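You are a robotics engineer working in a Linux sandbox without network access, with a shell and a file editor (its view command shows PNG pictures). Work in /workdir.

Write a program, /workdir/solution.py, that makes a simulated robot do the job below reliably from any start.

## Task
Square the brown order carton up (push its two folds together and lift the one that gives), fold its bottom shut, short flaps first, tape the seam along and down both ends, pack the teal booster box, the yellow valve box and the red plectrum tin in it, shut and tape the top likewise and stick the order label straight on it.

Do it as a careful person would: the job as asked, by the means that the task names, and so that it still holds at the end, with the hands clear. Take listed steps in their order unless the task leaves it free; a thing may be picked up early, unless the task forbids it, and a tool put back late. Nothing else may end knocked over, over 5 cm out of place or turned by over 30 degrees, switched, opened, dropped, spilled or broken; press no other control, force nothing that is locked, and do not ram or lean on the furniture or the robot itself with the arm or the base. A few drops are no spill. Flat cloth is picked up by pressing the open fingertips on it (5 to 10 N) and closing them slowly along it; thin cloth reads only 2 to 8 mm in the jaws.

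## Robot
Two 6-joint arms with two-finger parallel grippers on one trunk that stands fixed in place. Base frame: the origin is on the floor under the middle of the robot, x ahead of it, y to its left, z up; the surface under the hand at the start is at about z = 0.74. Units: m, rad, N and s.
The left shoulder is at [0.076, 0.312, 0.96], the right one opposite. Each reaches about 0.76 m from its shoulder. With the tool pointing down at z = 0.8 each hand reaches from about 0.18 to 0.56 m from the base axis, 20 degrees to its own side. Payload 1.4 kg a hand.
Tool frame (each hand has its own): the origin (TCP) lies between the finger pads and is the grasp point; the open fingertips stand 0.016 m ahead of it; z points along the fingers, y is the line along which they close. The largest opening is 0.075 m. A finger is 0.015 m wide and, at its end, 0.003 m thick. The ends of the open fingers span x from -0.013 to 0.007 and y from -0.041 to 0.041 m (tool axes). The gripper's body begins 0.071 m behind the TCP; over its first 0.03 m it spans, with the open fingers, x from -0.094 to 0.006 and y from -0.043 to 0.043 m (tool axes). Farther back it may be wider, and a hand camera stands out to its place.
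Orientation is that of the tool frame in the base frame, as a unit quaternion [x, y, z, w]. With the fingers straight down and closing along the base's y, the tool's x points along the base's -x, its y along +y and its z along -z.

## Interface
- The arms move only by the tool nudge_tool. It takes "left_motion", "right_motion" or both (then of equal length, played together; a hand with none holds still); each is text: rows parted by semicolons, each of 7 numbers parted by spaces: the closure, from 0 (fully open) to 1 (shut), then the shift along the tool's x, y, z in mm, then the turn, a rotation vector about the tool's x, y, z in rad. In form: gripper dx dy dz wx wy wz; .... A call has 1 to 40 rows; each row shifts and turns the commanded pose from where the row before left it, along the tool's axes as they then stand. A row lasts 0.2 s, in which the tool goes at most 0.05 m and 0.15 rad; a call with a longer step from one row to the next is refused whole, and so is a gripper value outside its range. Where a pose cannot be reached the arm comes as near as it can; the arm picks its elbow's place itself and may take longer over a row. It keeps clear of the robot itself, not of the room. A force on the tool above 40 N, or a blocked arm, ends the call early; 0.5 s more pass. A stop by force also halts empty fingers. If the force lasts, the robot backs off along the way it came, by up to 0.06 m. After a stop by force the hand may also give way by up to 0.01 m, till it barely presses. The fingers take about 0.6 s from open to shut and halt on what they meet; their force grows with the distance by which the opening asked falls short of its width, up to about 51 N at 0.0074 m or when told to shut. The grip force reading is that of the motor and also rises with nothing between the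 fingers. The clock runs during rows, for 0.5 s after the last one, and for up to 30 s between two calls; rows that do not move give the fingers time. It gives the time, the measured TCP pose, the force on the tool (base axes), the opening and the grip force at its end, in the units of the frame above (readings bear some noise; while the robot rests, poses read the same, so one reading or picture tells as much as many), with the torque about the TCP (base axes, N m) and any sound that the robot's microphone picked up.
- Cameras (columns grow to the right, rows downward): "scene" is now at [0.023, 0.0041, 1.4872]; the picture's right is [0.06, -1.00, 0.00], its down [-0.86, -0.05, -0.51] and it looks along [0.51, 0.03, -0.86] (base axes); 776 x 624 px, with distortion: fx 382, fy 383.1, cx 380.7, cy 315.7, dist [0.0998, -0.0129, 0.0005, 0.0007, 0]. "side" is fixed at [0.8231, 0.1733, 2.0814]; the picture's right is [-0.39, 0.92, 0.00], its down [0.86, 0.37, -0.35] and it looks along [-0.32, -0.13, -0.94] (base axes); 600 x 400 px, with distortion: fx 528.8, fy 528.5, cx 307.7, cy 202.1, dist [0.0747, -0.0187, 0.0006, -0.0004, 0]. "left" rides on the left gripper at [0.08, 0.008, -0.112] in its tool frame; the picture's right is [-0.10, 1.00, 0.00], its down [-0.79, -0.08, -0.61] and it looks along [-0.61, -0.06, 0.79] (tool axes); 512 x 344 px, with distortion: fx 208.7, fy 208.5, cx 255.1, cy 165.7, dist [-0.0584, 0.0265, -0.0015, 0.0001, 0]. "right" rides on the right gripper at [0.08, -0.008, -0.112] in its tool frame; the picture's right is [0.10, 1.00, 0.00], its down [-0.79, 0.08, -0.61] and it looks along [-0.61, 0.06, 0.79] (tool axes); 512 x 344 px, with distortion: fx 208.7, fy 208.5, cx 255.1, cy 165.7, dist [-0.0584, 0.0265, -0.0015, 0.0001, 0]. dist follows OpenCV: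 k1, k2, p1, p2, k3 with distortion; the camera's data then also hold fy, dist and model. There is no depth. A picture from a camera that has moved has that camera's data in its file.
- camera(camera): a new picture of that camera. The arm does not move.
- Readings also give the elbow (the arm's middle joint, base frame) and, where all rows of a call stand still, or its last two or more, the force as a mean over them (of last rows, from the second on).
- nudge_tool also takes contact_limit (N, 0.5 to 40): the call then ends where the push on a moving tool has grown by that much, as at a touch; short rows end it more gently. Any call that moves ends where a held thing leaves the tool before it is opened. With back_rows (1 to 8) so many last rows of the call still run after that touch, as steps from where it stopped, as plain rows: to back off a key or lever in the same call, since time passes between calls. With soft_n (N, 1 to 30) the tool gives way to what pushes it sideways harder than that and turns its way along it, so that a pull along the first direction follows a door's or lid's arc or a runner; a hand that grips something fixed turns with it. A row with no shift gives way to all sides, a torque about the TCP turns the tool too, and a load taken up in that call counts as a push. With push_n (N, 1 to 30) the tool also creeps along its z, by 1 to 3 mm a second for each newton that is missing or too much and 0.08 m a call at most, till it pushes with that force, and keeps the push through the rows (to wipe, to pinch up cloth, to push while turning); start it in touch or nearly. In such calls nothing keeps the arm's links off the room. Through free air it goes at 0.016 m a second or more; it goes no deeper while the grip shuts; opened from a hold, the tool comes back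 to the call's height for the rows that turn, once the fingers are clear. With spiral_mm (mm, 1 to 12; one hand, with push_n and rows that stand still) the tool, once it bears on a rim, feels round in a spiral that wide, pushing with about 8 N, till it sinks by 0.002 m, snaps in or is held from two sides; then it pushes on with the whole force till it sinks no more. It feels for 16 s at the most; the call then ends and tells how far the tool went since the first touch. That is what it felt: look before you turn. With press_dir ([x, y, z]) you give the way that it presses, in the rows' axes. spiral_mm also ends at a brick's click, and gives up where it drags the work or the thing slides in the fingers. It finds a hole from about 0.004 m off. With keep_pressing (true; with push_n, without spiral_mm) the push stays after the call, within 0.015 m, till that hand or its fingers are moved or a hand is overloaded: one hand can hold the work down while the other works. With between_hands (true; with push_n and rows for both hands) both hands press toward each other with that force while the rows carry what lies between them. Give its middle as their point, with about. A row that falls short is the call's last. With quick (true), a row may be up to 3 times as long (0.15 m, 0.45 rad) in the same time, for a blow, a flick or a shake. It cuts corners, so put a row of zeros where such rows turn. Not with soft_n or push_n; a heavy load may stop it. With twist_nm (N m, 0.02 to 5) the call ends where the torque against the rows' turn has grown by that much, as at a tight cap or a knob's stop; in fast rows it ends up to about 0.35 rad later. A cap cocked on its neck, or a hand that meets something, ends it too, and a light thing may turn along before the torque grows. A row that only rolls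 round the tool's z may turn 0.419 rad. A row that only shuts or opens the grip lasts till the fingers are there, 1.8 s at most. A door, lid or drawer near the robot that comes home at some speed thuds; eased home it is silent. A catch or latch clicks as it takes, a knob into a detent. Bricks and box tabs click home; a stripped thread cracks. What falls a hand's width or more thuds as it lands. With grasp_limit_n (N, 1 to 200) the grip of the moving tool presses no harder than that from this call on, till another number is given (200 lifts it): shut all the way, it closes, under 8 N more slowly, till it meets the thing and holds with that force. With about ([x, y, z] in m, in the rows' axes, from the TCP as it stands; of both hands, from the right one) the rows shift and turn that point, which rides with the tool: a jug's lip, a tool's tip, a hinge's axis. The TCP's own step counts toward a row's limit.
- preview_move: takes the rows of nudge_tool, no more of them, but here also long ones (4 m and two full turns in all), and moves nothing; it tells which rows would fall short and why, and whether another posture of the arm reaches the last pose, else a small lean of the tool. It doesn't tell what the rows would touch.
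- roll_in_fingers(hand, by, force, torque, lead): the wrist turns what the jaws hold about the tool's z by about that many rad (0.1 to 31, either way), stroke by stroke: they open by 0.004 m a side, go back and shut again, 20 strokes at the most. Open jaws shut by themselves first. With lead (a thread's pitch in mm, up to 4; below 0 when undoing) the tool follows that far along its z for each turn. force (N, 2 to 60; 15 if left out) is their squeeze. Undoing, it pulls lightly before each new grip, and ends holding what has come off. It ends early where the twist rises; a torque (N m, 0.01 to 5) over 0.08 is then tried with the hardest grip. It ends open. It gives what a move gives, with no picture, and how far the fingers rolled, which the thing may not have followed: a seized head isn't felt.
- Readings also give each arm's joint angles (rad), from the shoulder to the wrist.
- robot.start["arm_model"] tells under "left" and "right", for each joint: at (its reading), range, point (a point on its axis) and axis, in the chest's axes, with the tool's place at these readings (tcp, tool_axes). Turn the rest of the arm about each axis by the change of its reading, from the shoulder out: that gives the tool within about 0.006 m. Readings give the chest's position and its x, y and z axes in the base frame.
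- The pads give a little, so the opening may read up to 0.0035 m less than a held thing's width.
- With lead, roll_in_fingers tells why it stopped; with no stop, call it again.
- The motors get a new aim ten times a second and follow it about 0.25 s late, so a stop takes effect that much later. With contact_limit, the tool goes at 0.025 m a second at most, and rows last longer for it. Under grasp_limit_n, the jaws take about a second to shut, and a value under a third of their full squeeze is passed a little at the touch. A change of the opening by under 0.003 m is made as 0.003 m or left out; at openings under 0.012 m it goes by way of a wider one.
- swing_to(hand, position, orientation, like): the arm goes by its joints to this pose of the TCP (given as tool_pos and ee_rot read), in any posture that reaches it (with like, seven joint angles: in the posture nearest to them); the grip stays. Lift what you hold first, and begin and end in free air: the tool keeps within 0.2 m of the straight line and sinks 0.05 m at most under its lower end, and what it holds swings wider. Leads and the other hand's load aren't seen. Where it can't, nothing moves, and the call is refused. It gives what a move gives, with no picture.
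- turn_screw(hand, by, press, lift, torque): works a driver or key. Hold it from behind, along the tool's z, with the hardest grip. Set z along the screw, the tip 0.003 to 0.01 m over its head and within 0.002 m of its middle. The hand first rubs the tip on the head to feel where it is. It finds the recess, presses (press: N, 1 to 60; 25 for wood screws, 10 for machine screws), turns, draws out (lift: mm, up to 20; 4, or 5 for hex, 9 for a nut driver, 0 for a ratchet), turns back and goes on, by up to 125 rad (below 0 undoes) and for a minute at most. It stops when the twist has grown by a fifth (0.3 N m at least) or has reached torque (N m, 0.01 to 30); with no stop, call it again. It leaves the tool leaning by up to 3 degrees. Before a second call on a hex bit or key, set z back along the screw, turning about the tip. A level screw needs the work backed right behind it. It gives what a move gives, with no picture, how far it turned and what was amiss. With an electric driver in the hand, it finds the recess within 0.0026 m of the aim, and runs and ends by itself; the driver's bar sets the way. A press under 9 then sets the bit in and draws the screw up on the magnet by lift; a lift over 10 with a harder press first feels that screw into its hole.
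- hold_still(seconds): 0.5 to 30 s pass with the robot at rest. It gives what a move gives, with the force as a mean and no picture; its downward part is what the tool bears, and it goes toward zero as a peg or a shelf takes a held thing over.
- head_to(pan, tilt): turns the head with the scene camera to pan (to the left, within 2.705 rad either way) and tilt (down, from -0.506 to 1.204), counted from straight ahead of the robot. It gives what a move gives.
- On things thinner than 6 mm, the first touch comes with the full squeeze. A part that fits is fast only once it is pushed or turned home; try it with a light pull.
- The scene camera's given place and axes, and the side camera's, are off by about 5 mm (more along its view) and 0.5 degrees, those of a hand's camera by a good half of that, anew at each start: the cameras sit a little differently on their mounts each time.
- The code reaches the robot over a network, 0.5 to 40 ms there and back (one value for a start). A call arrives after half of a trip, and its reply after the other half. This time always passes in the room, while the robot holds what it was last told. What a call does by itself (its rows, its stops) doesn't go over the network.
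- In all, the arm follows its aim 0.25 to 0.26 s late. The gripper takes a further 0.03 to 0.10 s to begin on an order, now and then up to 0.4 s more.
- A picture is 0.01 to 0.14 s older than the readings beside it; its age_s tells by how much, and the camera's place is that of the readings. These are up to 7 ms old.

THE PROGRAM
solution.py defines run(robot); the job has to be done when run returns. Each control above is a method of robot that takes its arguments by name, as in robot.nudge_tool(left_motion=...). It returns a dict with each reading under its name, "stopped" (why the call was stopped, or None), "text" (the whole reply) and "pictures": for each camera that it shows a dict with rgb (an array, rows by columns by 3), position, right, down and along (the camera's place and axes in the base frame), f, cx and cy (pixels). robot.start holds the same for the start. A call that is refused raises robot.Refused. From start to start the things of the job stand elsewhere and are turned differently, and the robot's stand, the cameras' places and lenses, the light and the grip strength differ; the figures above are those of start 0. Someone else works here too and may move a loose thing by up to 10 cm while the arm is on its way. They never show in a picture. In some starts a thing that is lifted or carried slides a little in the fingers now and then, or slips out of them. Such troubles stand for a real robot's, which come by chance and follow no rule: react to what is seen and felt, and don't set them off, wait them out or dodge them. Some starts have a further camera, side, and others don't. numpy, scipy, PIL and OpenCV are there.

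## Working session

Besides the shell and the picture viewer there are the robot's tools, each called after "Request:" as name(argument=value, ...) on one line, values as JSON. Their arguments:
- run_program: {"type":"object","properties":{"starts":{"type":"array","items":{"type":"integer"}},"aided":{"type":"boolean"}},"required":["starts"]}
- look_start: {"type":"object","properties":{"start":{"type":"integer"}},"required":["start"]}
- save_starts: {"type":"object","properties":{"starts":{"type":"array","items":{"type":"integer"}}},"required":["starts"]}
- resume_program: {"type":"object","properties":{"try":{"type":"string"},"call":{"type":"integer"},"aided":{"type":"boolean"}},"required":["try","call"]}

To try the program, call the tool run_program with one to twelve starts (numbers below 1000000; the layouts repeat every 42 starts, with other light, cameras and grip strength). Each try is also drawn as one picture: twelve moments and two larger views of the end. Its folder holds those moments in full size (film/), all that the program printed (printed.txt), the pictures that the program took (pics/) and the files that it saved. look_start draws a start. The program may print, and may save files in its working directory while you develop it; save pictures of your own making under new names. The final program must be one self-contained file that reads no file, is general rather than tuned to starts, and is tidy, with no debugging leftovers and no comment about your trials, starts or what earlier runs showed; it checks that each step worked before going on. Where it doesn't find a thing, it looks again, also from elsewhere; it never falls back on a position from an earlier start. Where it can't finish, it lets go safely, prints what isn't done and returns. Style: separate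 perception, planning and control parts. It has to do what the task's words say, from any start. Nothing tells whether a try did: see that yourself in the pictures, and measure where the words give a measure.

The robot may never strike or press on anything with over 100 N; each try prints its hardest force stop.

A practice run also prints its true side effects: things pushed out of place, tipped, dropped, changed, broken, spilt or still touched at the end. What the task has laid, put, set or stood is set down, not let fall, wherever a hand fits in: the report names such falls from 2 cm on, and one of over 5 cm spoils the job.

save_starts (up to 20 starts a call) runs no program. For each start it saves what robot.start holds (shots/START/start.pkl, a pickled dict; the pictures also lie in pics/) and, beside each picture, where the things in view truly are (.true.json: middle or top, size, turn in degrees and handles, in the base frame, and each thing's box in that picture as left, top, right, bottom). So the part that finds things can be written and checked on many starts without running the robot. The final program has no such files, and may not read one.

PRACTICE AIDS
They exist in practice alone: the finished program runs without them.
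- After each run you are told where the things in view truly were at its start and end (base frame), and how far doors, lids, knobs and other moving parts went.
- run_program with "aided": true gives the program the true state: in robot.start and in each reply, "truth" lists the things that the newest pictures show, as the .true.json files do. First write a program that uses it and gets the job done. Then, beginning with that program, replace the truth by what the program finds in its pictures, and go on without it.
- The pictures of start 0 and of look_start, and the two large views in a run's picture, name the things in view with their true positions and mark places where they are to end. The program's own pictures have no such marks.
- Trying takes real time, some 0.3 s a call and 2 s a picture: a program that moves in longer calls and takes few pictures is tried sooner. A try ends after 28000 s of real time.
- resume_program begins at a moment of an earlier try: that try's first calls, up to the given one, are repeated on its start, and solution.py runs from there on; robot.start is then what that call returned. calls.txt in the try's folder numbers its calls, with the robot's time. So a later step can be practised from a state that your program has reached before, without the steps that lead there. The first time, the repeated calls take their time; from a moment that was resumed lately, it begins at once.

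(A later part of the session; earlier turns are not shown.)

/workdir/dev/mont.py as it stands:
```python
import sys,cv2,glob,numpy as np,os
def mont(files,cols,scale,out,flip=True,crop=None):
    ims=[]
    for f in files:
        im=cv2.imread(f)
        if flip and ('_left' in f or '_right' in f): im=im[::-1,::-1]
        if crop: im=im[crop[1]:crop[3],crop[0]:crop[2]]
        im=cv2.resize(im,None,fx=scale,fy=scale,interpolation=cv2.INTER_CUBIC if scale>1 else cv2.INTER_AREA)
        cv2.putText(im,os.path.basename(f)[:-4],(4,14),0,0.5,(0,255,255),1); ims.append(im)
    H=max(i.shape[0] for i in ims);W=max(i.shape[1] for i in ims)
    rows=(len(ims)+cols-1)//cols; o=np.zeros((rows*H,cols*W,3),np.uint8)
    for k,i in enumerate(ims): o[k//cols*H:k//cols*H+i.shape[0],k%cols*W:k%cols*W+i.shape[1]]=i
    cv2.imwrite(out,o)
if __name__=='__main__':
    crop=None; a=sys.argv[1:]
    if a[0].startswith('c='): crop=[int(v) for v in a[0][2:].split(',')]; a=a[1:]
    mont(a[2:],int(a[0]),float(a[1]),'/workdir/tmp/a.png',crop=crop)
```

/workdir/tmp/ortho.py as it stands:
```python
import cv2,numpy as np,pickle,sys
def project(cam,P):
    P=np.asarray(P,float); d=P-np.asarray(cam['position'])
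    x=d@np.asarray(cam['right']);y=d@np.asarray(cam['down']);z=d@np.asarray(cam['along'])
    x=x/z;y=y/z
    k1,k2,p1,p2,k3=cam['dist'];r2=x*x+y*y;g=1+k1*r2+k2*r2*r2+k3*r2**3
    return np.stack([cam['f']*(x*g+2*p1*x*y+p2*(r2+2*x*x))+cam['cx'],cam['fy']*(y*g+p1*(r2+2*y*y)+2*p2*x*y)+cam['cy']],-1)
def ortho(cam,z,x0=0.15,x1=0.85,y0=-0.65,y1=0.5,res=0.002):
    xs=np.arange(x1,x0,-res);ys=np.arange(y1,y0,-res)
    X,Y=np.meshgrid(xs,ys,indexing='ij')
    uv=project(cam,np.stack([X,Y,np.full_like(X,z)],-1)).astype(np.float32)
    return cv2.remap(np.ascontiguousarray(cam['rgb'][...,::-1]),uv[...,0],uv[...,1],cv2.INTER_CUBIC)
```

```bash
cd /workdir
cd dev; cat > lib1.py <<'E'
import pickle
import numpy as np, cv2
from scipy.spatial.transform import Rotation
np.set_printoptions(precision=3, suppress=True, linewidth=200)
X,Y,Z=np.eye(3)
HANDS=('left','right')
def unit(v):
    v=np.asarray(v,float); return v/np.linalg.norm(v)
def turn(axis,deg): return Rotation.from_rotvec(unit(axis)*np.radians(deg)).as_matrix()
def heading(deg): return np.array([np.cos(np.radians(deg)),np.sin(np.radians(deg)),0.0])
def axes(z,x=None,y=None):
    z=unit(z)
    if x is None: x=np.cross(y,z)
    x=unit(np.asarray(x,float)-z*(np.asarray(x,float)@z))
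    return np.column_stack([x,np.cross(z,x),z])
def pose(p,R=np.eye(3)):
    T=np.eye(4); T[:3,:3]=R; T[:3,3]=p; return T
def inv(T): return pose(-T[:3,:3].T@T[:3,3],T[:3,:3].T)
def at(T,p): return np.asarray(p,float)@T[:3,:3].T+T[:3,3]
def shifted(T,d): return pose(T[:3,3]+d,T[:3,:3])
def rotvec(R): return Rotation.from_matrix(R).as_rotvec()
def blend(A,B,f):
    return pose(A[:3,3]+f*(B[:3,3]-A[:3,3]),A[:3,:3]@Rotation.from_rotvec(f*rotvec(A[:3,:3].T@B[:3,:3])).as_matrix())
DOWN=axes(-Z,x=-X)
TIP=0.016
def tip_pose(p,R): return pose(np.asarray(p)-TIP*R[:,2],R)
LOW=np.array([-2.583,-1.536,0.035,-1.536,0.035,-2.059]); HIGH=np.array([3.019,2.059,3.054,1.536,3.107,2.059])
def side(h): return 1 if h=='right' else -1
def solve(h,T):
    s=side(h); p=T[:3,3]; x,z=T[:3,0],T[:3,2]
    rel=p-0.1663*z-0.044*x-np.array([0.06,-0.3*s,0.9601]); az=np.arctan2(rel[1],rel[0])
    e=np.array([np.cos(az),np.sin(az),0]); n=np.array([-e[1],e[0],0])
    yaw=np.arcsin(np.clip(z@n,-1,1)); pitch=np.arctan2(-z[2],z@e)
    d=e*np.cos(pitch)-Z*np.sin(pitch); x0=np.cross(n,d); roll=np.arctan2(x@np.cross(z,x0),x@x0)
    r=np.hypot(rel[0],rel[1])-0.02-0.074*np.cos(pitch); up=rel[2]+0.074*np.sin(pitch)
    a,b=0.264,0.25224; D=np.hypot(r,up); Dc=np.clip(D,0.02,a+b-1e-6)
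    q2=np.arctan2(r,up)-np.arccos(np.clip((a*a+Dc*Dc-b*b)/(2*a*Dc),-1,1))
    q3=np.pi-np.arccos(np.clip((a*a+b*b-Dc*Dc)/(2*a*b),-1,1))+0.24018
    q=np.array([s*az,q2,q3,pitch-q2-q3+np.pi/2,np.pi/2-s*yaw,s*roll])
    return q,min((q-LOW).min(),(HIGH-q).min(),(a+b-D-0.005)*8)
def chain(h,q):
    s=side(h); az=s*q[0]; e=np.array([np.cos(az),np.sin(az),0]); n=np.array([-e[1],e[0],0])
    B=np.array([0.06,-0.3*s,0.9601]); S=B+0.02*e
    dirn=lambda a: e*np.cos(a)-Z*np.sin(a)
    E=S+0.264*dirn(q[1]-np.pi/2); F=E+0.25224*dirn(q[1]+q[2]-np.pi/2-0.24018)
    d=dirn(q[1]+q[2]+q[3]-np.pi/2); W=F+0.074*d; yaw=-s*(q[4]-np.pi/2)
    z=d*np.cos(yaw)+n*np.sin(yaw); x0=np.cross(n,d); x=x0*np.cos(s*q[5])+np.cross(z,x0)*np.sin(s*q[5])
    T=pose(W+0.1663*z+0.044*x,np.column_stack([x,np.cross(z,x),z]))
    return T,np.array([B,S,E,F,W,W]),np.array([s*Z,n,n,n,s*x0,s*z])
def forward(h,q): return chain(h,q)[0]
def jacobian(h,q,point=None):
    T,P,A=chain(h,q); p=T[:3,3] if point is None else point
    return np.vstack([np.cross(A,p-P).T,A.T])
class Arms:
    def __init__(s,robot):
        s.robot=robot; s.state=robot.start; s.log=[]
        s.aim={h:s.read(h) for h in HANDS}
        s.closure={h:(1.0 if s.state[h+'_grasp_force']>10 else 1-s.state[h+'_width']/0.075) for h in HANDS}
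        s.closure={h:float(np.clip(v,0,1)) for h,v in s.closure.items()}
    def read(s,h): return pose(s.state[h+'_tool_pos'],Rotation.from_quat(s.state[h+'_ee_rot']).as_matrix())
    def joints(s,h): return np.delete(s.state[h+'_joint angles'],2)
    def force(s,h): return np.array(s.state[h+'_wrist_force'])
    def width(s,h): return s.state[h+'_width']
    def note(s,tag):
        s.log.append(dict(tag=tag,aim={h:s.aim[h].copy() for h in HANDS},state={k:v for k,v in s.state.items() if k not in('pictures','text')}))
    def play(s,paths,**opt):
        n=len(next(iter(paths.values())))
        for i in range(0,n,40):
            arg={}; part={h:[s.aim[h]]+list(p[i:i+40]) for h,p in paths.items()}
            for h,p in part.items():
                rows=[]
                for A,B in zip(p,p[1:]):
                    D=inv(A)@B; rows.append(' '.join('%.5f'%v for v in (s.closure[h],*(D[:3,3]*1000),*rotvec(D[:3,:3]))))
                arg[h+'_motion']=';'.join(rows)
            s.state=s.robot.nudge_tool(**arg,**opt)
            why=s.state['stopped']; extra=s.state['text'].split('t: ')[0]
            if why or extra: print('  !',(why or extra)[:230])
            for h,p in part.items(): s.aim[h]=s.read(h) if why else p[-1]
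            s.note('stop' if why else 'ok')
            if why: return False
        return True
    def move(s,step=0.03,spin=0.12,rest=0,**kw):
        goals={h:kw.pop(h) for h in HANDS if h in kw}
        goals={h:(g if isinstance(g,list) else [g]) for h,g in goals.items()}
        paths={h:[] for h in goals}; last={h:s.aim[h] for h in goals}
        for k in range(len(next(iter(goals.values())))):
            n=1
            for h in goals:
                D=inv(last[h])@goals[h][k]
                n=max(n,int(np.ceil(np.linalg.norm(D[:3,3])/step)),int(np.ceil(np.linalg.norm(rotvec(D[:3,:3]))/spin)))
            for h in goals:
                paths[h]+=[blend(last[h],goals[h][k],(i+1)/n) for i in range(n)]; last[h]=goals[h][k]
        for h in goals:
            m=min(solve(h,T)[1] for T in paths[h])
            if m<0: print('  ! out of reach',h,round(m,3),solve(h,min(paths[h],key=lambda T:solve(h,T)[1]))[0])
            paths[h]+=[paths[h][-1]]*rest
        return s.play(paths,**kw)
    def swing(s,step=0.04,**goals):
        qs={h:(solve(h,s.aim[h])[0],solve(h,g)[0]) for h,g in goals.items()}
        n=max(2,int(max(np.abs(b-a).max() for a,b in qs.values())/0.1)+1)
        return s.move(step=step,spin=0.14,**{h:[forward(h,a+(b-a)*(i+1)/n) for i in range(n-1)]+[goals[h]] for h,(a,b) in qs.items()})
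    def grip(s,rest=1,**kw):
        c={h:kw.pop(h) for h in HANDS if h in kw}; s.closure.update(c)
        return s.play({h:[s.aim[h]]*rest for h in c},**kw)
    def settle(s,tries=3,tol=0.002,**goals):
        for i in range(tries):
            new={}
            for h,G in goals.items():
                M=s.read(h); e=G[:3,3]-M[:3,3]; w=rotvec(G[:3,:3]@M[:3,:3].T)
                if np.linalg.norm(e)>tol or np.linalg.norm(w)>0.02:
                    new[h]=pose(s.aim[h][:3,3]+0.8*e,Rotation.from_rotvec(0.8*w).as_matrix()@s.aim[h][:3,:3])
            if not new: break
            s.move(**new)
    def err(s,h,G):
        M=s.read(h); return (M[:3,3]-G[:3,3])*1000,np.degrees(rotvec(M[:3,:3]@G[:3,:3].T))
    def save(s): pickle.dump(s.log,open('log.pkl','wb'))
def truth(rep): return {t['name'].replace('brown order carton','C'):t for t in rep['truth']}
def show(A,tag='',cam='scene',what=('C',)):
    r=A.robot.camera(camera=cam); T=truth(r); r=A.state
    out=[tag,'t',r['t']]
    for w in what:
        c=T.get(w,{}); out+=[w[:8],c.get('centre'),c.get('yaw'),c.get('tilt')]
    out.append(' '.join('%s%s=%.0f'%(k.split()[1][0],k.split()[2][0],v['now']) for k,v in sorted(T.items()) if k.startswith('C ') and 'now' in v and abs(v['now'])>2.5 and k!='C back wall'))
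    print(*out,'FL',r['left_wrist_force'],'FR',r['right_wrist_force'])
    A.log.append(dict(tag='truth',truth=T))
    return T
ROLLER=np.array([.2355,-.0335,0]); ROLL=np.array([.1295,.026,0])
def gun_grip(gx,psi,rev):
    s,c=np.sin(np.radians(psi)),np.cos(np.radians(psi))
    return pose([gx,0,0],axes([s,0,-c],y=[0,-1.0 if rev else 1.0,0]))
def gun_at(c,T,lam):
    l=np.radians(lam); x=-np.sin(l)*T-np.cos(l)*Z; y=-np.cos(l)*T+np.sin(l)*Z
    R=np.column_stack([x,y,np.cross(x,y)]); return pose(c-R@ROLLER,R)
E
cat > e2.py <<'E'
def run(robot):
    A=Arms(robot)
    try: job(A,robot)
    finally: A.save()
def job(A,robot):
    G0=pose([0.402,-0.317,0.769])
    nat=gun_grip(0.03,10,False); rev=gun_grip(0.025,20,True)
    A.closure['right']=0.2
    A.swing(right=shifted(G0@nat,0.1*Z)); A.move(right=G0@nat); A.settle(right=G0@nat); A.grip(right=1)
    A.move(right=shifted(G0@nat,0.06*Z),step=0.015); print(A.err('right',shifted(G0@nat,0.06*Z)))
    show(A,'lift',what=['red tape gun'])
    G1=pose([0.41,-0.49,0.769],turn(Z,65))
    A.move(right=shifted(G1@nat,0.06*Z),step=0.02,spin=0.08); A.move(right=G1@nat,step=0.01); A.settle(right=G1@nat)
    G1=A.read('right')@inv(nat); print(G1[:3])
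    A.grip(right=0.2); A.move(right=shifted(G1@nat,0.09*Z))
    G1=pose([*G1[:2,3],0.769],turn(Z,np.degrees(np.arctan2(G1[1,0],G1[0,0]))))
    A.swing(right=shifted(G1@rev,0.09*Z)); A.move(right=G1@rev); A.settle(right=G1@rev); print(A.err('right',G1@rev))
    show(A,'regrasp',cam='right',what=['red tape gun'])
    A.grip(right=1); print(A.width('right'))
    A.move(right=shifted(G1@rev,0.16*Z),step=0.015); print(A.err('right',shifted(G1@rev,0.16*Z)))
    show(A,'lift',what=['red tape gun'])
    T=heading(170)
    G=gun_at(np.array([0.50,-0.08,0.86]),T,20)@rev
    A.swing(right=G,step=0.025); print(A.err('right',G)); A.settle(right=G); print(A.err('right',G),A.joints('right'))
    show(A,'ready',what=['red tape gun'])
E
cat lib1.py e2.py > ../solution.py; python3 - <<'E'
from lib1 import *
for h in HANDS:
    q=np.array([0.4,0.5,1.7,0.3,1.0,0.9]); T=forward(h,q); print(solve(h,T))
    J=jacobian(h,q); print(np.abs(np.array([np.r_[(forward(h,q+1e-6*d)[:3,3]-T[:3,3]),rotvec(forward(h,q+1e-6*d)[:3,:3]@T[:3,:3].T)] for d in np.eye(6)]).T/1e-6-J).max())
nat=gun_grip(0.03,10,False); rev=gun_grip(0.025,20,True)
G1=pose([0.41,-0.49,0.769],turn(Z,65))
print(solve('right',G1@nat),solve('right',G1@rev))
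a=solve('right',shifted(G1@rev,0.16*Z))[0]; b=solve('right',gun_at(np.array([0.50,-0.08,0.86]),heading(170),20)@rev)[0]; print(a,b)
for f in np.linspace(0,1,8): print(at(forward('right',a+f*(b-a))@inv(rev),[ROLLER,ROLL,[0,0,0]]).ravel())
E
```

```text
(array([0.4, 0.5, 1.7, 0.3, 1. , 0.9]), np.float64(0.9649999999999999))
2.094023944451684e-07
(array([0.4, 0.5, 1.7, 0.3, 1. , 0.9]), np.float64(0.9649999999999999))
2.094023944451684e-07
(array([-0.386,  0.708,  1.721,  0.704,  1.396, -1.519]), np.float64(0.5396868825243768)) (array([-0.677,  0.834,  1.631,  0.763,  1.232,  1.315]), np.float64(0.7435444730196816))
[-0.677  0.586  1.368  1.274  1.232  1.315] [ 0.267  0.081  1.818  0.237  0.644 -0.838]
[ 0.54  -0.291  0.929  0.441 -0.362  0.929  0.41  -0.49   0.929]
[ 0.483 -0.204  0.949  0.424 -0.309  0.935  0.447 -0.439  0.945]
[ 0.414 -0.154  0.941  0.407 -0.275  0.928  0.475 -0.383  0.963]
[ 0.36  -0.14   0.909  0.404 -0.253  0.915  0.493 -0.323  0.983]
[ 0.343 -0.146  0.868  0.42  -0.233  0.904  0.501 -0.26   1.006]
[ 0.37  -0.152  0.835  0.454 -0.203  0.907  0.497 -0.196  1.031]
[ 0.431 -0.134  0.828  0.493 -0.154  0.931  0.481 -0.132  1.06 ]
[ 0.5   -0.08   0.86   0.519 -0.083  0.98   0.452 -0.071  1.093]
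```

Request:
run_program(starts=[8], aided=true)

```text
start 8: the program ran to its end; ended at 45 s after 30 calls; force stops 2, the hardest at 48 N; side effects: none; picture: runs/010_start8/film.png
truly, at the start (base frame, m): brown order carton middle [0.465, 0.09, 0.742], turned -90.0 degrees; teal booster box middle [0.403, 0.35, 0.765], turned -90.0 degrees; brown order carton inside top [0.42, 0.09, 0.818], turned -90.0 degrees; yellow valve box middle [0.486, 0.35, 0.764], turned -90.0 degrees; red plectrum tin middle [0.568, 0.35, 0.755], turned -90.0 degrees; order label middle [0.669, -0.15, 0.815], turned -90.0 degrees; brown order carton back bottom flap middle [0.376, -0.06, 0.751], turned to 0.0 degrees (shut 90.0, open 0.0); brown order carton front bottom flap middle [0.376, 0.09, 0.742], turned to 0.0 degrees (shut 90.0, open 0.0); brown order carton left bottom flap middle [0.38, 0.125, 0.748], turned to 0.0 degrees (shut 90.0, open 0.0); brown order carton back wall middle [0.465, -0.06, 0.751], turned to 178.0 degrees (shut 90.0, open 0.0); order tray middle [0.485, 0.35, 0.746], turned -90.0 degrees; brown order carton left wall middle [0.465, 0.125, 0.748], turned to 2.0 degrees (shut 90.0, open 0.0); brown order carton back top flap middle [0.554, -0.06, 0.751], turned to 0.0 degrees (shut 90.0, open 0.0); brown order carton left top flap middle [0.55, 0.125, 0.748], turned to 0.0 degrees (shut 90.0, open 0.0); brown order carton front top flap middle [0.554, 0.09, 0.742], turned to 0.0 degrees (shut 90.0, open 0.0); red tape gun middle [0.496, -0.3, 0.769], turned 0.0 degrees
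truly, at the end (base frame, m): brown order carton middle [0.465, 0.09, 0.742], turned -90.0 degrees; teal booster box middle [0.403, 0.35, 0.765], turned -90.0 degrees; brown order carton inside top [0.42, 0.09, 0.818], turned -90.0 degrees; yellow valve box middle [0.486, 0.35, 0.764], turned -90.0 degrees; red plectrum tin middle [0.568, 0.35, 0.755], turned -90.0 degrees; order label middle [0.669, -0.15, 0.815], turned -90.0 degrees; brown order carton left bottom flap middle [0.38, 0.125, 0.748], turned to 0.0 degrees (shut 90.0, open 0.0); brown order carton front bottom flap middle [0.376, 0.09, 0.742], turned to 0.0 degrees (shut 90.0, open 0.0); order tray middle [0.485, 0.35, 0.746], turned -90.0 degrees; brown order carton back wall middle [0.465, -0.06, 0.751], turned to 178.0 degrees (shut 90.0, open 0.0); brown order carton left wall middle [0.465, 0.125, 0.748], turned to 2.0 degrees (shut 90.0, open 0.0); brown order carton back bottom flap middle [0.376, -0.06, 0.751], turned to 0.0 degrees (shut 90.0, open 0.0); brown order carton back top flap middle [0.554, -0.06, 0.751], turned to 0.0 degrees (shut 90.0, open 0.0); brown order carton front top flap middle [0.554, 0.09, 0.742], turned to 0.0 degrees (shut 90.0, open 0.0); brown order carton left top flap middle [0.55, 0.125, 0.748], turned to 0.0 degrees (shut 90.0, open 0.0); label feeder middle [0.695, -0.15, 0.777], turned -90.0 degrees
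truly, parts that move: brown order carton back bottom flap turns from 90 (shut) to 0 (open) degrees: 0 at the start, 0 to 0 on the way, 0 at the end; brown order carton front bottom flap turns from 90 (shut) to 0 (open) degrees: 0 at the start, 0 to 0 on the way, 0 at the end; brown order carton left bottom flap turns from 90 (shut) to 0 (open) degrees: 0 at the start, 0 to 0 on the way, 0 at the end; brown order carton back wall turns from 90 (shut) to 0 (open) degrees: 178 at the start, 178 to 178 on the way, 178 at the end; brown order carton left wall turns from 90 (shut) to 0 (open) degrees: 2 at the start, 2 to 2 on the way, 2 at the end; brown order carton back top flap turns from 90 (shut) to 0 (open) degrees: 0 at the start, 0 to 0 on the way, 0 at the end; brown order carton left top flap turns from 90 (shut) to 0 (open) degrees: 0 at the start, 0 to 0 on the way, 0 at the end; brown order carton front top flap turns from 90 (shut) to 0 (open) degrees: 0 at the start, 0 to 0 on the way, 0 at the end
(array([-18.2,   0.6, -22.2]), array([0.208, 4.727, 0.248]))
lift t 9.2 red tape [0.475, -0.299, 0.801] -1.0 5  FL [0.1, -0.8, -0.3] FR [0.0, 0.2, -7.8]
[[ 0.424 -0.905 -0.001  0.41 ]
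 [ 0.905  0.424  0.015 -0.493]
 [-0.013 -0.008  1.     0.77 ]]
  ! stopped in row 3 (right hand): the force on the tool passed its limit at 46 N (the readings are from after the stop); the commanded pose is now the measured one
  ! stopped in row 3 (right hand): the force on the tool passed its limit at 48 N (the readings are from after the stop); the commanded pose is now the measured one
(array([ 7.821,  2.825, 90.4  ]), array([ 5.521, -6.279,  0.032]))
regrasp t 29.9 red tape [0.435, -0.401, 0.769] 64.0 0  FL [0.1, 0.2, -0.4] FR [1.7, -3.4, 4.1]
0.0
(array([ -0.279,  -0.375, -22.2  ]), array([0.504, 0.658, 0.121]))
lift t 32.5 red tape [0.435, -0.401, 0.769] 64.0 0  FL [0.1, -0.3, 0.1] FR [-0.3, -0.8, -2.8]
(array([  6.   ,   0.765, -23.163]), array([-1.313,  2.762, -1.517]))
(array([ 0.1  ,  1.065, -1.063]), array([ 0.041, -0.495,  0.285])) [ 0.269  0.08   1.827  0.223  0.642 -0.843]
ready t 44.6 red tape None None None  FL [0.0, 0.6, -1.0] FR [2.1, 1.9, -1.5]
```

```bash
cd /workdir; ls runs/010_start8; python3 dev/mont.py c=330,100,776,500 4 0.85 runs/010_start8/film/0[3-9]*.png runs/010_start8/film/10*.png; cat runs/010_start8/calls.txt | tr '\n' ';' | sed 's/ s nudge_tool//g'
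```

```text
calls.txt
film
film.png
log.pkl
pics
printed.txt
solution.py
1 3.0;2 4.3;3 5.1;4 5.9;5 6.6;6 7.7;7 9.2;8 9.2 s camera;9 12.8;10 14.5;11 15.2;12 15.9;13 16.7;14 17.6;15 18.9;16 25.3;17 26.6;18 27.7;19 28.8;20 29.9;21 29.9 s camera;22 31.0;23 32.5;24 32.5 s camera;25 41.1;26 42.4;27 43.1;28 43.8;29 44.6;30 44.6 s camera;
```

View /workdir/tmp/a.png

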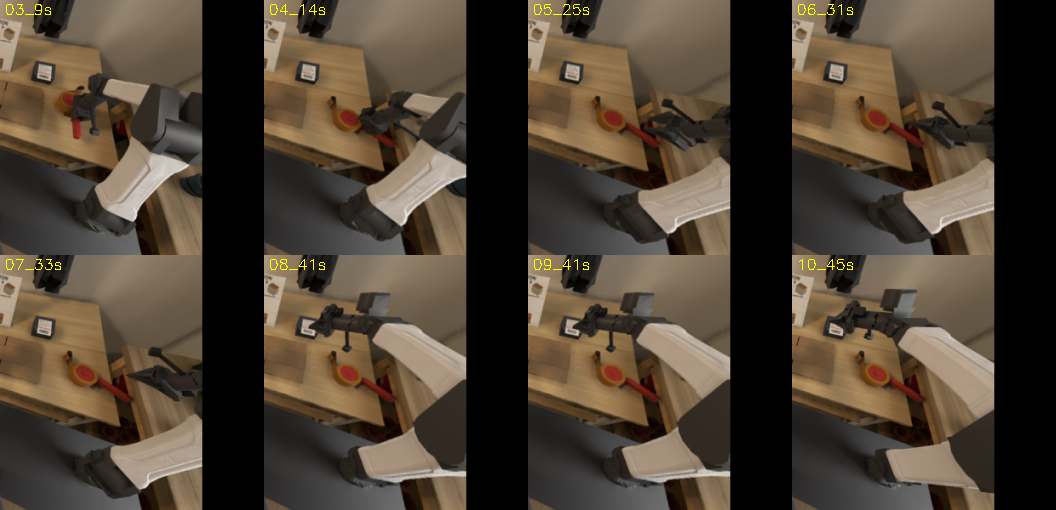

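```bash
cd /workdir; python3 - <<'E'
import json,pickle,glob,numpy as np,sys,cv2
sys.path.insert(0,'tmp')
from ortho import *
S={}
for i in range(42):
    T={}
    for f in glob.glob(f'shots/{i}/pics/*.true.json'):
        for t in json.load(open(f))['things']: T[t['name']]=t
    S[i]=T
print([(i,*(np.array(T['kitchen scale']['centre'][:2])*1000-[580,600]).round().astype(int).tolist(),int(T['kitchen scale']['yaw'])) for i,T in S.items() if 'kitchen scale' in T])
print([(i,T['carton leaflet']['centre'],T['carton leaflet']['size']) for i,T in S.items() if 'carton leaflet' in T][:3],[(i,T['label feeder']) for i,T in S.items() if 'label feeder' in T][:1])
def load(f):
    c=json.load(open(f+'.json')); c['rgb']=cv2.imread(f+'.png')[...,::-1]; return c
def grid(o,x0,x1,y0,y1,res):
    for x in np.arange(np.ceil(x0*10)/10,x1,0.1):
        r=int((x1-x)/res); cv2.putText(o,'%.1f'%x,(2,r+4),0,0.4,(0,255,255),1)
        for y in np.arange(np.ceil(y0*10)/10,y1,0.1): cv2.circle(o,(int((y1-y)/res),r),1,(255,255,0),-1)
    for y in np.arange(np.ceil(y0*10)/10,y1,0.1):
        c=int((y1-y)/res); cv2.putText(o,'%.1f'%y,(c-14,10),0,0.35,(0,255,255),1)
    return o
b=(0.1,1.0,-0.8,0.7)
ims=[grid(ortho(load(f),z,*b,res=0.002),*b,0.002)[:450,:750] for f,z in (('runs/010_start8/pics/024_scene',0.74),('runs/010_start8/pics/024_scene',0.88),('shots/17/pics/000_side',0.74),('shots/0/pics/000_side',0.74))]
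cv2.imwrite('tmp/a.png',np.vstack([np.hstack(ims[:2]),np.hstack(ims[2:])]))
E
ls runs/010_start8/pics
```

```text
[(0, 0, 0, -90), (4, 50, -100, -90), (5, 50, 50, -90), (11, -50, 0, -90), (20, 0, 0, -90), (37, 50, 50, -90)]
[] []
000_left.json
000_left.png
000_right.json
000_right.png
000_scene.json
000_scene.png
000_side.json
000_side.png
009_scene.json
009_scene.png
024_right.json
024_right.png
028_scene.json
028_scene.png
035_scene.json
035_scene.pngTraceback (most recent call last):
  File "<stdin>", line 22, in <module>
  File "<stdin>", line 13, in load
FileNotFoundError: [Errno 2] No such file or directory: 'runs/010_start8/pics/024_scene.json'
```

```bash
cd /workdir; cat >> tmp/ortho.py <<'E'
import json
def load(f):
    c=json.load(open(f+'.json')); c['rgb']=cv2.imread(f+'.png')[...,::-1]; return c
def grid(o,x0,x1,y0,y1,res,s=0.1):
    for x in np.arange(np.ceil(x0/s)*s,x1,s):
        r=int((x1-x)/res); cv2.putText(o,'%.2f'%x,(2,r+4),0,0.4,(0,255,255),1)
        for y in np.arange(np.ceil(y0/s)*s,y1,s): cv2.circle(o,(int((y1-y)/res),r),1,(255,255,0),-1)
    for y in np.arange(np.ceil(y0/s)*s,y1,s):
        c=int((y1-y)/res); cv2.putText(o,'%.2f'%y,(c-14,10),0,0.35,(0,255,255),1)
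    return o
def ray(c,u,v):
    K=np.array([[c['f'],0,c['cx']],[0,c['fy'],c['cy']],[0,0,1]])
    x,y=cv2.undistortPoints(np.array([[[u,v]]],float),K,np.array(c['dist'],float))[0,0]
    return np.array(c['position']),np.array(c['along'])+x*np.array(c['right'])+y*np.array(c['down'])
E
python3 - <<'E'
import sys; sys.path.insert(0,'tmp')
from ortho import *
b=(0.1,1.0,-0.8,0.7)
ims=[grid(ortho(load(f),z,*b,res=0.002),*b,0.002)[:450,:750] for f,z in (('runs/010_start8/pics/035_scene',0.74),('runs/010_start8/pics/035_scene',0.88),('shots/17/pics/000_side',0.74),('shots/0/pics/000_side',0.74))]
cv2.imwrite('tmp/a.png',np.vstack([np.hstack(ims[:2]),np.hstack(ims[2:])]))
E
```

```text
(no output)
```

View /workdir/tmp/a.png

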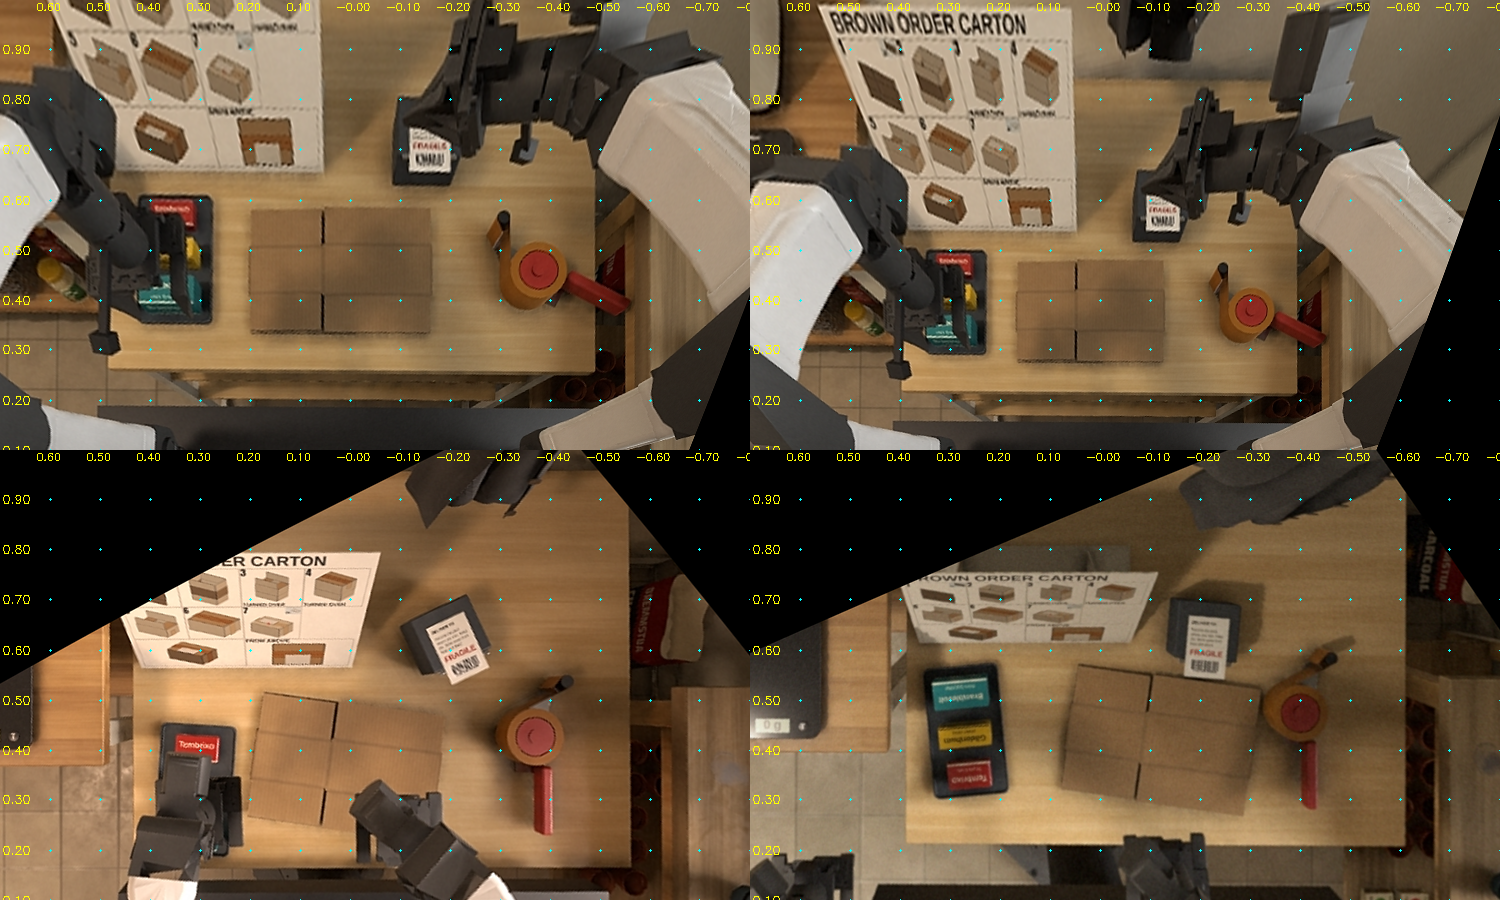

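```bash
cd /workdir
cd dev; python3 - <<'E'
s=open('e2.py').read()
s=s.replace("G1=pose([0.41,-0.49,0.769],turn(Z,65))","G1=pose(np.array([0.50,-0.285,0.769])-turn(Z,52)@ROLL,turn(Z,52))")
s+="""
    A.closure['left']=0
    RL=turn(Y,-20)@DOWN
    A.swing(left=tip_pose([0.42,0.08,0.80],RL)); A.move(left=tip_pose([0.42,0.08,0.715],RL),step=0.015)
    def go(x,z,lam,tag,**kw):
        G=gun_at(np.array([0.50,-0.08,0])+T*x+z*Z,T,lam)@rev
        A.move(right=A.aim['right']@inv(go.G)@G,step=0.01,spin=0.06,**kw); go.G=G
        print(tag,'roller',at(A.read('right')@inv(rev),ROLLER),repr(A.state['text'][-90:]) if 'sound' in A.state['text'] else '')
        show(A,tag,what=['red tape gun'])
    go.G=G
    go(0,0.80,20,'near'); go(0,0.765,20,'touch'); go(0,0.74,20,'press'); go(0.04,0.74,20,'roll'); go(0.09,0.74,20,'roll'); go(0.09,0.80,20,'lift')
"""
open('e2.py','w').write(s)
E
cat lib1.py e2.py > ../solution.py; python3 - <<'E'
from lib1 import *
nat=gun_grip(0.03,10,False); rev=gun_grip(0.025,20,True)
G1=pose(np.array([0.50,-0.285,0.769])-turn(Z,52)@ROLL,turn(Z,52))
print(solve('right',G1@nat),solve('right',G1@rev))
T=heading(170)
for x in (0,0.09): 
  for lam in (20,-20,-40): print(solve('right',gun_at(np.array([0.50,-0.08,0.75])+T*x,T,lam)@rev))
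E
```

```text
(array([-0.165,  0.741,  1.662,  0.655,  1.418, -1.066]), np.float64(0.8812635165486129)) (array([-0.447,  0.694,  1.907,  0.463,  1.23 ,  1.801]), np.float64(0.2581738551595463))
(array([ 0.267,  0.209,  2.131, -0.204,  0.644, -0.838]), np.float64(0.6094432647534564))
(array([ 0.103,  1.305,  0.244,  1.168,  0.36 , -0.751]), np.float64(-0.07797914042987839))
(array([ 0.066,  1.441,  0.244,  1.417,  0.265, -0.801]), np.float64(-0.8676489132542766))
(array([ 0.407, -0.078,  2.465, -0.334,  0.766, -0.73 ]), np.float64(0.5886401291513237))
(array([ 0.156,  0.687,  1.414,  0.496,  0.385, -0.623]), np.float64(0.350143383090593))
(array([ 0.105,  1.42 ,  0.244,  1.297,  0.27 , -0.655]), np.float64(-0.09470138113704515))
```

Request:
run_program(starts=[8], aided=true)

```text
start 8: the program ran to its end; ended at 60 s after 44 calls; force stops 0; side effects: mo carton back is still touched; mo carton left bottom is still touched; mo gun is still touched; picture: runs/011_start8/film.png
truly, at the start (base frame, m): brown order carton middle [0.465, 0.09, 0.742], turned -90.0 degrees; teal booster box middle [0.403, 0.35, 0.765], turned -90.0 degrees; brown order carton inside top [0.42, 0.09, 0.818], turned -90.0 degrees; yellow valve box middle [0.486, 0.35, 0.764], turned -90.0 degrees; red plectrum tin middle [0.568, 0.35, 0.755], turned -90.0 degrees; order label middle [0.669, -0.15, 0.815], turned -90.0 degrees; brown order carton back bottom flap middle [0.376, -0.06, 0.751], turned to 0.0 degrees (shut 90.0, open 0.0); brown order carton front bottom flap middle [0.376, 0.09, 0.742], turned to 0.0 degrees (shut 90.0, open 0.0); brown order carton left bottom flap middle [0.38, 0.125, 0.748], turned to 0.0 degrees (shut 90.0, open 0.0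); brown order carton back wall middle [0.465, -0.06, 0.751], turned to 178.0 degrees (shut 90.0, open 0.0); order tray middle [0.485, 0.35, 0.746], turned -90.0 degrees; brown order carton left wall middle [0.465, 0.125, 0.748], turned to 2.0 degrees (shut 90.0, open 0.0); brown order carton back top flap middle [0.554, -0.06, 0.751], turned to 0.0 degrees (shut 90.0, open 0.0); brown order carton left top flap middle [0.55, 0.125, 0.748], turned to 0.0 degrees (shut 90.0, open 0.0); brown order carton front top flap middle [0.554, 0.09, 0.742], turned to 0.0 degrees (shut 90.0, open 0.0); red tape gun middle [0.496, -0.3, 0.769], turned 0.0 degrees
truly, at the end (base frame, m): brown order carton middle [0.466, 0.09, 0.742], turned -90.0 degrees; teal booster box middle [0.403, 0.35, 0.765], turned -90.0 degrees; brown order carton inside top [0.421, 0.09, 0.818], turned -90.0 degrees; yellow valve box middle [0.486, 0.35, 0.764], turned -90.0 degrees; red plectrum tin middle [0.568, 0.35, 0.755], turned -90.0 degrees; order label middle [0.669, -0.15, 0.815], turned -90.0 degrees; brown order carton front bottom flap middle [0.377, 0.09, 0.742], turned to 0.1 degrees (shut 90.0, open 0.0); brown order carton left bottom flap middle [0.381, 0.125, 0.748], turned to 0.2 degrees (shut 90.0, open 0.0); brown order carton left wall middle [0.466, 0.125, 0.748], turned to 2.0 degrees (shut 90.0, open 0.0); red tape gun middle [0.412, -0.07, 0.937], turned -12.0 degrees; brown order carton front top flap middle [0.555, 0.089, 0.742], turned to 0.0 degrees (shut 90.0, open 0.0); brown order carton back bottom flap middle [0.377, -0.06, 0.751], turned to 0.0 degrees (shut 90.0, open 0.0); brown order carton left top flap middle [0.551, 0.125, 0.748], turned to 0.0 degrees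 (shut 90.0, open 0.0); brown order carton back wall middle [0.466, -0.06, 0.751], turned to 178.0 degrees (shut 90.0, open 0.0); brown order carton back top flap middle [0.555, -0.06, 0.751], turned to 0.0 degrees (shut 90.0, open 0.0); lantern kit board middle [0.465, -0.01, 0.549], turned -90.0 degrees
truly, parts that move: brown order carton back bottom flap turns from 90 (shut) to 0 (open) degrees: 0 at the start, 0 to 0 on the way, 0 at the end; brown order carton front bottom flap turns from 90 (shut) to 0 (open) degrees: 0 at the start, 0 to 0.1 on the way, 0.1 at the end; brown order carton left bottom flap turns from 90 (shut) to 0 (open) degrees: 0 at the start, 0 to 0.2 on the way, 0.2 at the end; brown order carton back wall turns from 90 (shut) to 0 (open) degrees: 178 at the start, 178 to 178 on the way, 178 at the end; brown order carton left wall turns from 90 (shut) to 0 (open) degrees: 2 at the start, 2 to 2 on the way, 2 at the end; brown order carton back top flap turns from 90 (shut) to 0 (open) degrees: 0 at the start, 0 to 0 on the way, 0 at the end; brown order carton left top flap turns from 90 (shut) to 0 (open) degrees: 0 at the start, 0 to 0 on the way, 0 at the end; brown order carton front top flap turns from 90 (shut) to 0 (open) degrees: 0 at the start, 0 to 0 on the way, 0 at the end
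(array([-18.9,   0.4, -22.1]), array([0.198, 4.613, 0.362]))
lift t 9.1 red tape [0.473, -0.299, 0.801] 0.0 5  FL [0.5, 0.5, 0.6] FR [0.1, 0.2, -7.2]
[[ 0.616 -0.788 -0.009  0.443]
 [ 0.788  0.616  0.007 -0.404]
 [ 0.    -0.012  1.     0.769]]
(array([ 1.679, -0.76 , -0.1  ]), array([-0.176, -0.456, -0.036]))
regrasp t 28.4 red tape [0.486, -0.321, 0.769] 51.0 0  FL [0.2, 0.5, 0.2] FR [0.5, 0.6, 2.9]
0.0218
(array([ -9.021,  -2.96 , -28.2  ]), array([-1.078,  4.408, -0.234]))
lift t 32.5 red tape [0.476, -0.325, 0.896] 51.0 6  FL [-0.1, 0.6, -0.1] FR [0.0, 0.2, -7.4]
(array([ -2.8  ,  -8.235, -37.663]), array([-2.803,  8.94 , -2.864]))
(array([-0.5  ,  0.465, -1.363]), array([-0.001,  0.11 ,  0.285])) [ 0.267  0.082  1.82   0.237  0.641 -0.841]
ready t 45.8 red tape [0.495, -0.085, 1.004] -15.0 88  FL [-0.1, -0.6, 0.3] FR [5.1, 0.1, -3.4]
near roller [ 0.511 -0.075  0.82 ] 
near t 52.4 red tape [0.502, -0.083, 0.966] -12.0 89  FL [-4.7, 2.8, 19.6] FR [0.6, -0.9, -0.2]
touch roller [ 0.517 -0.074  0.787] 
touch t 53.7 red tape [0.507, -0.081, 0.934] -12.0 89  FL [-4.4, 1.3, 18.7] FR [1.1, -1.0, 0.6]
press roller [ 0.525 -0.071  0.769] 
press t 54.9 red tape [0.513, -0.079, 0.915] -10.0 90  FL [-3.5, 2.1, 18.4] FR [0.2, -1.7, 0.7]
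roll roller [ 0.509 -0.057  0.77 ] 
roll t 56.4 red tape [0.487, -0.067, 0.914] -5.0 91  FL [-5.8, 1.9, 20.3] FR [6.7, 0.4, -1.7]
roll roller [ 0.465 -0.049  0.771] 
roll t 58.2 red tape [0.441, -0.06, 0.914] -4.0 91  FL [-4.6, 2.6, 18.9] FR [6.6, 0.8, -1.4]
lift roller [ 0.422 -0.064  0.792] 
lift t 60.1 red tape [0.412, -0.07, 0.937] -12.0 89  FL [-5.7, 3.1, 19.2] FR [0.0, 0.2, -8.9]
```

```bash
cd /workdir; python3 dev/mont.py c=290,130,530,400 4 1.6 $(ls runs/011_start8/pics/*_scene.png | tail -4); cat runs/011_start8/calls.txt | tail -18| tr '\n' ';' | sed 's/ s nudge_tool//g'
```

```text
27 44.3;28 45.0;29 45.8;30 45.8 s camera;31 48.7;32 50.4;33 52.4;34 52.4 s camera;35 53.7;36 53.7 s camera;37 54.9;38 54.9 s camera;39 56.4;40 56.4 s camera;41 58.2;42 58.2 s camera;43 60.1;44 60.1 s camera;
```

View /workdir/tmp/a.png

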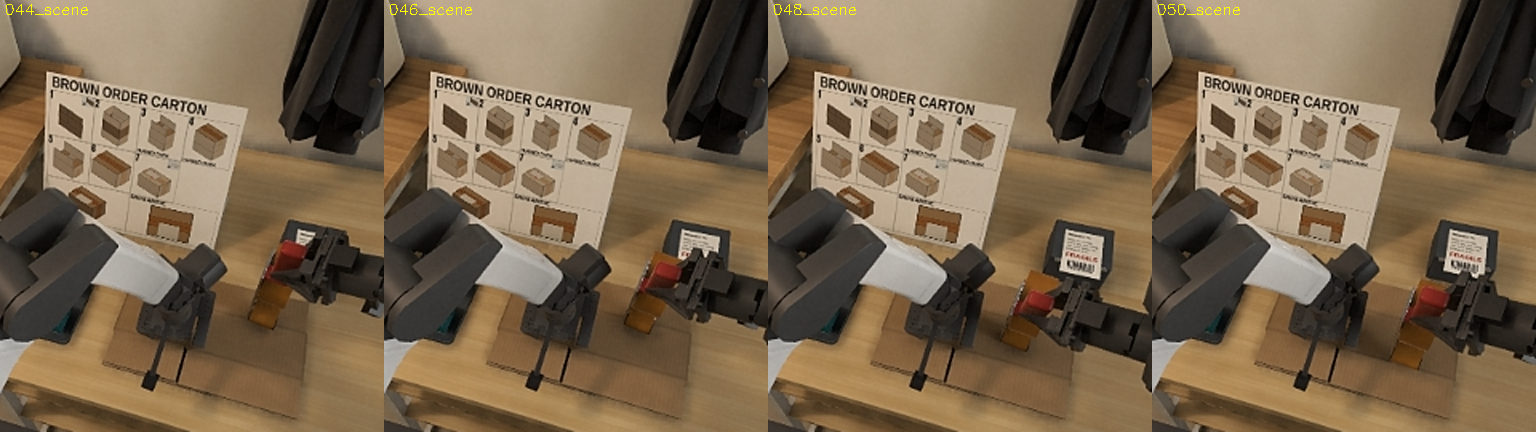

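```bash
cd /workdir/dev; cat > e3.py <<'E'
def run(robot):
    A=Arms(robot)
    try: job(A,robot)
    finally: A.save()
def job(A,robot):
    rev=gun_grip(0.025,20,True); T=heading(170)
    A.aim['left']=tip_pose([0.42,0.08,0.715],turn(Y,-20)@DOWN)
    def go(x,z,lam,tag,tw=0,y=0,**kw):
        G=gun_at(np.array([0.50,-0.08+y,0])+T*x+z*Z,T,lam)@rev
        A.move(right=G,step=0.015,spin=0.08,**kw)
        print(tag,'roller',at(A.read('right')@inv(rev),ROLLER),[l for l in A.state['text'].split('\n') if not l.startswith(('left','right','t:','chest','head'))])
        show(A,tag,what=['C','red tape gun'])
    go(0.12,0.86,20,'up'); go(0.14,0.94,30,'up'); go(0.10,0.94,30,'right',y=-0.10); go(0.10,0.94,30,'right',y=-0.18); go(0.08,0.86,30,'slack',y=-0.10)
    robot.camera(camera='side')
E
cat lib1.py e3.py > ../solution.py
cat > stiff.py <<'E'
import pickle,sys
from lib1 import *
L=[l for f in sys.argv[1:] for l in pickle.load(open(f,'rb')) if l['tag']=='ok']
rows=[]
for l in L:
    for h in HANDS:
        st=l['state']; q=np.delete(st[h+'_joint angles'],2); qc=solve(h,l['aim'][h])[0]
        tau=jacobian(h,q).T@np.r_[st[h+'_wrist_force'],st[h+'_moment']]
        rows.append(np.r_[q-qc,tau])
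rows=np.array(rows)
for j in range(6):
    d,t=rows[:,j],rows[:,6+j]; k=(d@t)/(d@d); print(j,'kp',round(k,1),'res',(t-k*d).std().round(3),'range',d.min().round(3),d.max().round(3))
E
python3 stiff.py ../runs/011_start8/log.pkl
```

```text
0 kp 109.4 res 0.392 range -0.008 0.007
1 kp 64.8 res 0.767 range -0.083 0.053
2 kp 74.0 res 0.475 range -0.025 0.039
3 kp 4.2 res 0.513 range -0.027 0.106
4 kp 13.2 res 0.285 range -0.014 0.049
5 kp 5.0 res 0.096 range -0.028 0.035
```

Request:
resume_program(try="011_start8", call=43, aided=true)

```text
start 8: the program ran to its end; ended at 70 s after 11 calls; force stops 0; side effects: mo carton back is still touched; mo carton left bottom is still touched; mo gun is still touched; picture: runs/012_start8/film.png
truly, at the start (base frame, m): brown order carton middle [0.465, 0.09, 0.742], turned -90.0 degrees; teal booster box middle [0.403, 0.35, 0.765], turned -90.0 degrees; brown order carton inside top [0.42, 0.09, 0.818], turned -90.0 degrees; yellow valve box middle [0.486, 0.35, 0.764], turned -90.0 degrees; red plectrum tin middle [0.568, 0.35, 0.755], turned -90.0 degrees; order label middle [0.669, -0.15, 0.815], turned -90.0 degrees; brown order carton back bottom flap middle [0.376, -0.06, 0.751], turned to 0.0 degrees (shut 90.0, open 0.0); brown order carton front bottom flap middle [0.376, 0.09, 0.742], turned to 0.0 degrees (shut 90.0, open 0.0); brown order carton left bottom flap middle [0.38, 0.125, 0.748], turned to 0.0 degrees (shut 90.0, open 0.0); brown order carton back wall middle [0.465, -0.06, 0.751], turned to 178.0 degrees (shut 90.0, open 0.0); order tray middle [0.485, 0.35, 0.746], turned -90.0 degrees; brown order carton left wall middle [0.465, 0.125, 0.748], turned to 2.0 degrees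 (shut 90.0, open 0.0); brown order carton back top flap middle [0.554, -0.06, 0.751], turned to 0.0 degrees (shut 90.0, open 0.0); brown order carton left top flap middle [0.55, 0.125, 0.748], turned to 0.0 degrees (shut 90.0, open 0.0); brown order carton front top flap middle [0.554, 0.09, 0.742], turned to 0.0 degrees (shut 90.0, open 0.0); red tape gun middle [0.496, -0.3, 0.769], turned 0.0 degrees
truly, at the end (base frame, m): brown order carton middle [0.467, 0.089, 0.742], turned -90.0 degrees; teal booster box middle [0.403, 0.35, 0.765], turned -90.0 degrees; brown order carton inside top [0.423, 0.089, 0.818], turned -90.0 degrees; yellow valve box middle [0.486, 0.35, 0.764], turned -90.0 degrees; red plectrum tin middle [0.568, 0.35, 0.755], turned -90.0 degrees; order label middle [0.669, -0.15, 0.815], turned -90.0 degrees; brown order carton front bottom flap middle [0.378, 0.089, 0.742], turned to 0.1 degrees (shut 90.0, open 0.0); brown order carton left bottom flap middle [0.382, 0.124, 0.748], turned to 0.2 degrees (shut 90.0, open 0.0); brown order carton left wall middle [0.467, 0.124, 0.748], turned to 2.0 degrees (shut 90.0, open 0.0); red tape gun middle [0.384, -0.162, 1.013], turned -7.0 degrees; brown order carton front top flap middle [0.556, 0.089, 0.742], turned to 0.0 degrees (shut 90.0, open 0.0); brown order carton back bottom flap middle [0.378, -0.061, 0.751], turned to 0.0 degrees (shut 90.0, open 0.0); brown order carton left top flap middle [0.552, 0.124, 0.748], turned to 0.0 degrees (shut 90.0, open 0.0); brown order carton back wall middle [0.467, -0.061, 0.751], turned to 178.0 degrees (shut 90.0, open 0.0); brown order carton back top flap middle [0.556, -0.061, 0.751], turned to 0.0 degrees (shut 90.0, open 0.0); lantern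 kit board middle [0.465, -0.01, 0.549], turned -90.0 degrees
truly, parts that move: brown order carton back bottom flap turns from 90 (shut) to 0 (open) degrees: 0 at the start, 0 to 0 on the way, 0 at the end; brown order carton front bottom flap turns from 90 (shut) to 0 (open) degrees: 0 at the start, 0 to 0.1 on the way, 0.1 at the end; brown order carton left bottom flap turns from 90 (shut) to 0 (open) degrees: 0 at the start, 0 to 0.2 on the way, 0.2 at the end; brown order carton back wall turns from 90 (shut) to 0 (open) degrees: 178 at the start, 178 to 178 on the way, 178 at the end; brown order carton left wall turns from 90 (shut) to 0 (open) degrees: 2 at the start, 2 to 2 on the way, 2 at the end; brown order carton back top flap turns from 90 (shut) to 0 (open) degrees: 0 at the start, 0 to 0 on the way, 0 at the end; brown order carton left top flap turns from 90 (shut) to 0 (open) degrees: 0 at the start, 0 to 0 on the way, 0 at the end; brown order carton front top flap turns from 90 (shut) to 0 (open) degrees: 0 at the start, 0 to 0 on the way, 0 at the end
up roller [ 0.38  -0.061  0.857] []
up t 61.9 C [0.466, 0.09, 0.742] -90.0 0 red tape [0.373, -0.068, 1.002] -15.0 88  FL [-5.6, 2.2, 18.7] FR [0.4, -1.6, -7.9]
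up roller [ 0.346 -0.06   0.923] []
up t 63.6 C [0.467, 0.089, 0.742] -90.0 0 red tape [0.316, -0.06, 1.064] -16.0 87  FL [-5.1, 1.7, 18.6] FR [0.3, 0.4, -8.8]
right roller [ 0.391 -0.167  0.933] []
right t 65.8 C [0.467, 0.089, 0.742] -90.0 0 red tape [0.36, -0.168, 1.077] -12.0 90  FL [-5.7, 1.6, 19.0] FR [-2.7, 3.4, -9.6]
right roller [ 0.393 -0.249  0.938] []
right t 67.5 C [0.467, 0.089, 0.742] -90.0 0 red tape [0.359, -0.244, 1.085] -12.0 90  FL [-5.3, 2.0, 17.9] FR [-2.4, 4.8, -8.8]
slack roller [ 0.413 -0.156  0.867] []
slack t 69.7 C [0.467, 0.089, 0.742] -90.0 0 red tape [0.383, -0.162, 1.012] -7.0 92  FL [-6.0, 2.1, 19.0] FR [-0.1, -3.1, -0.7]
```

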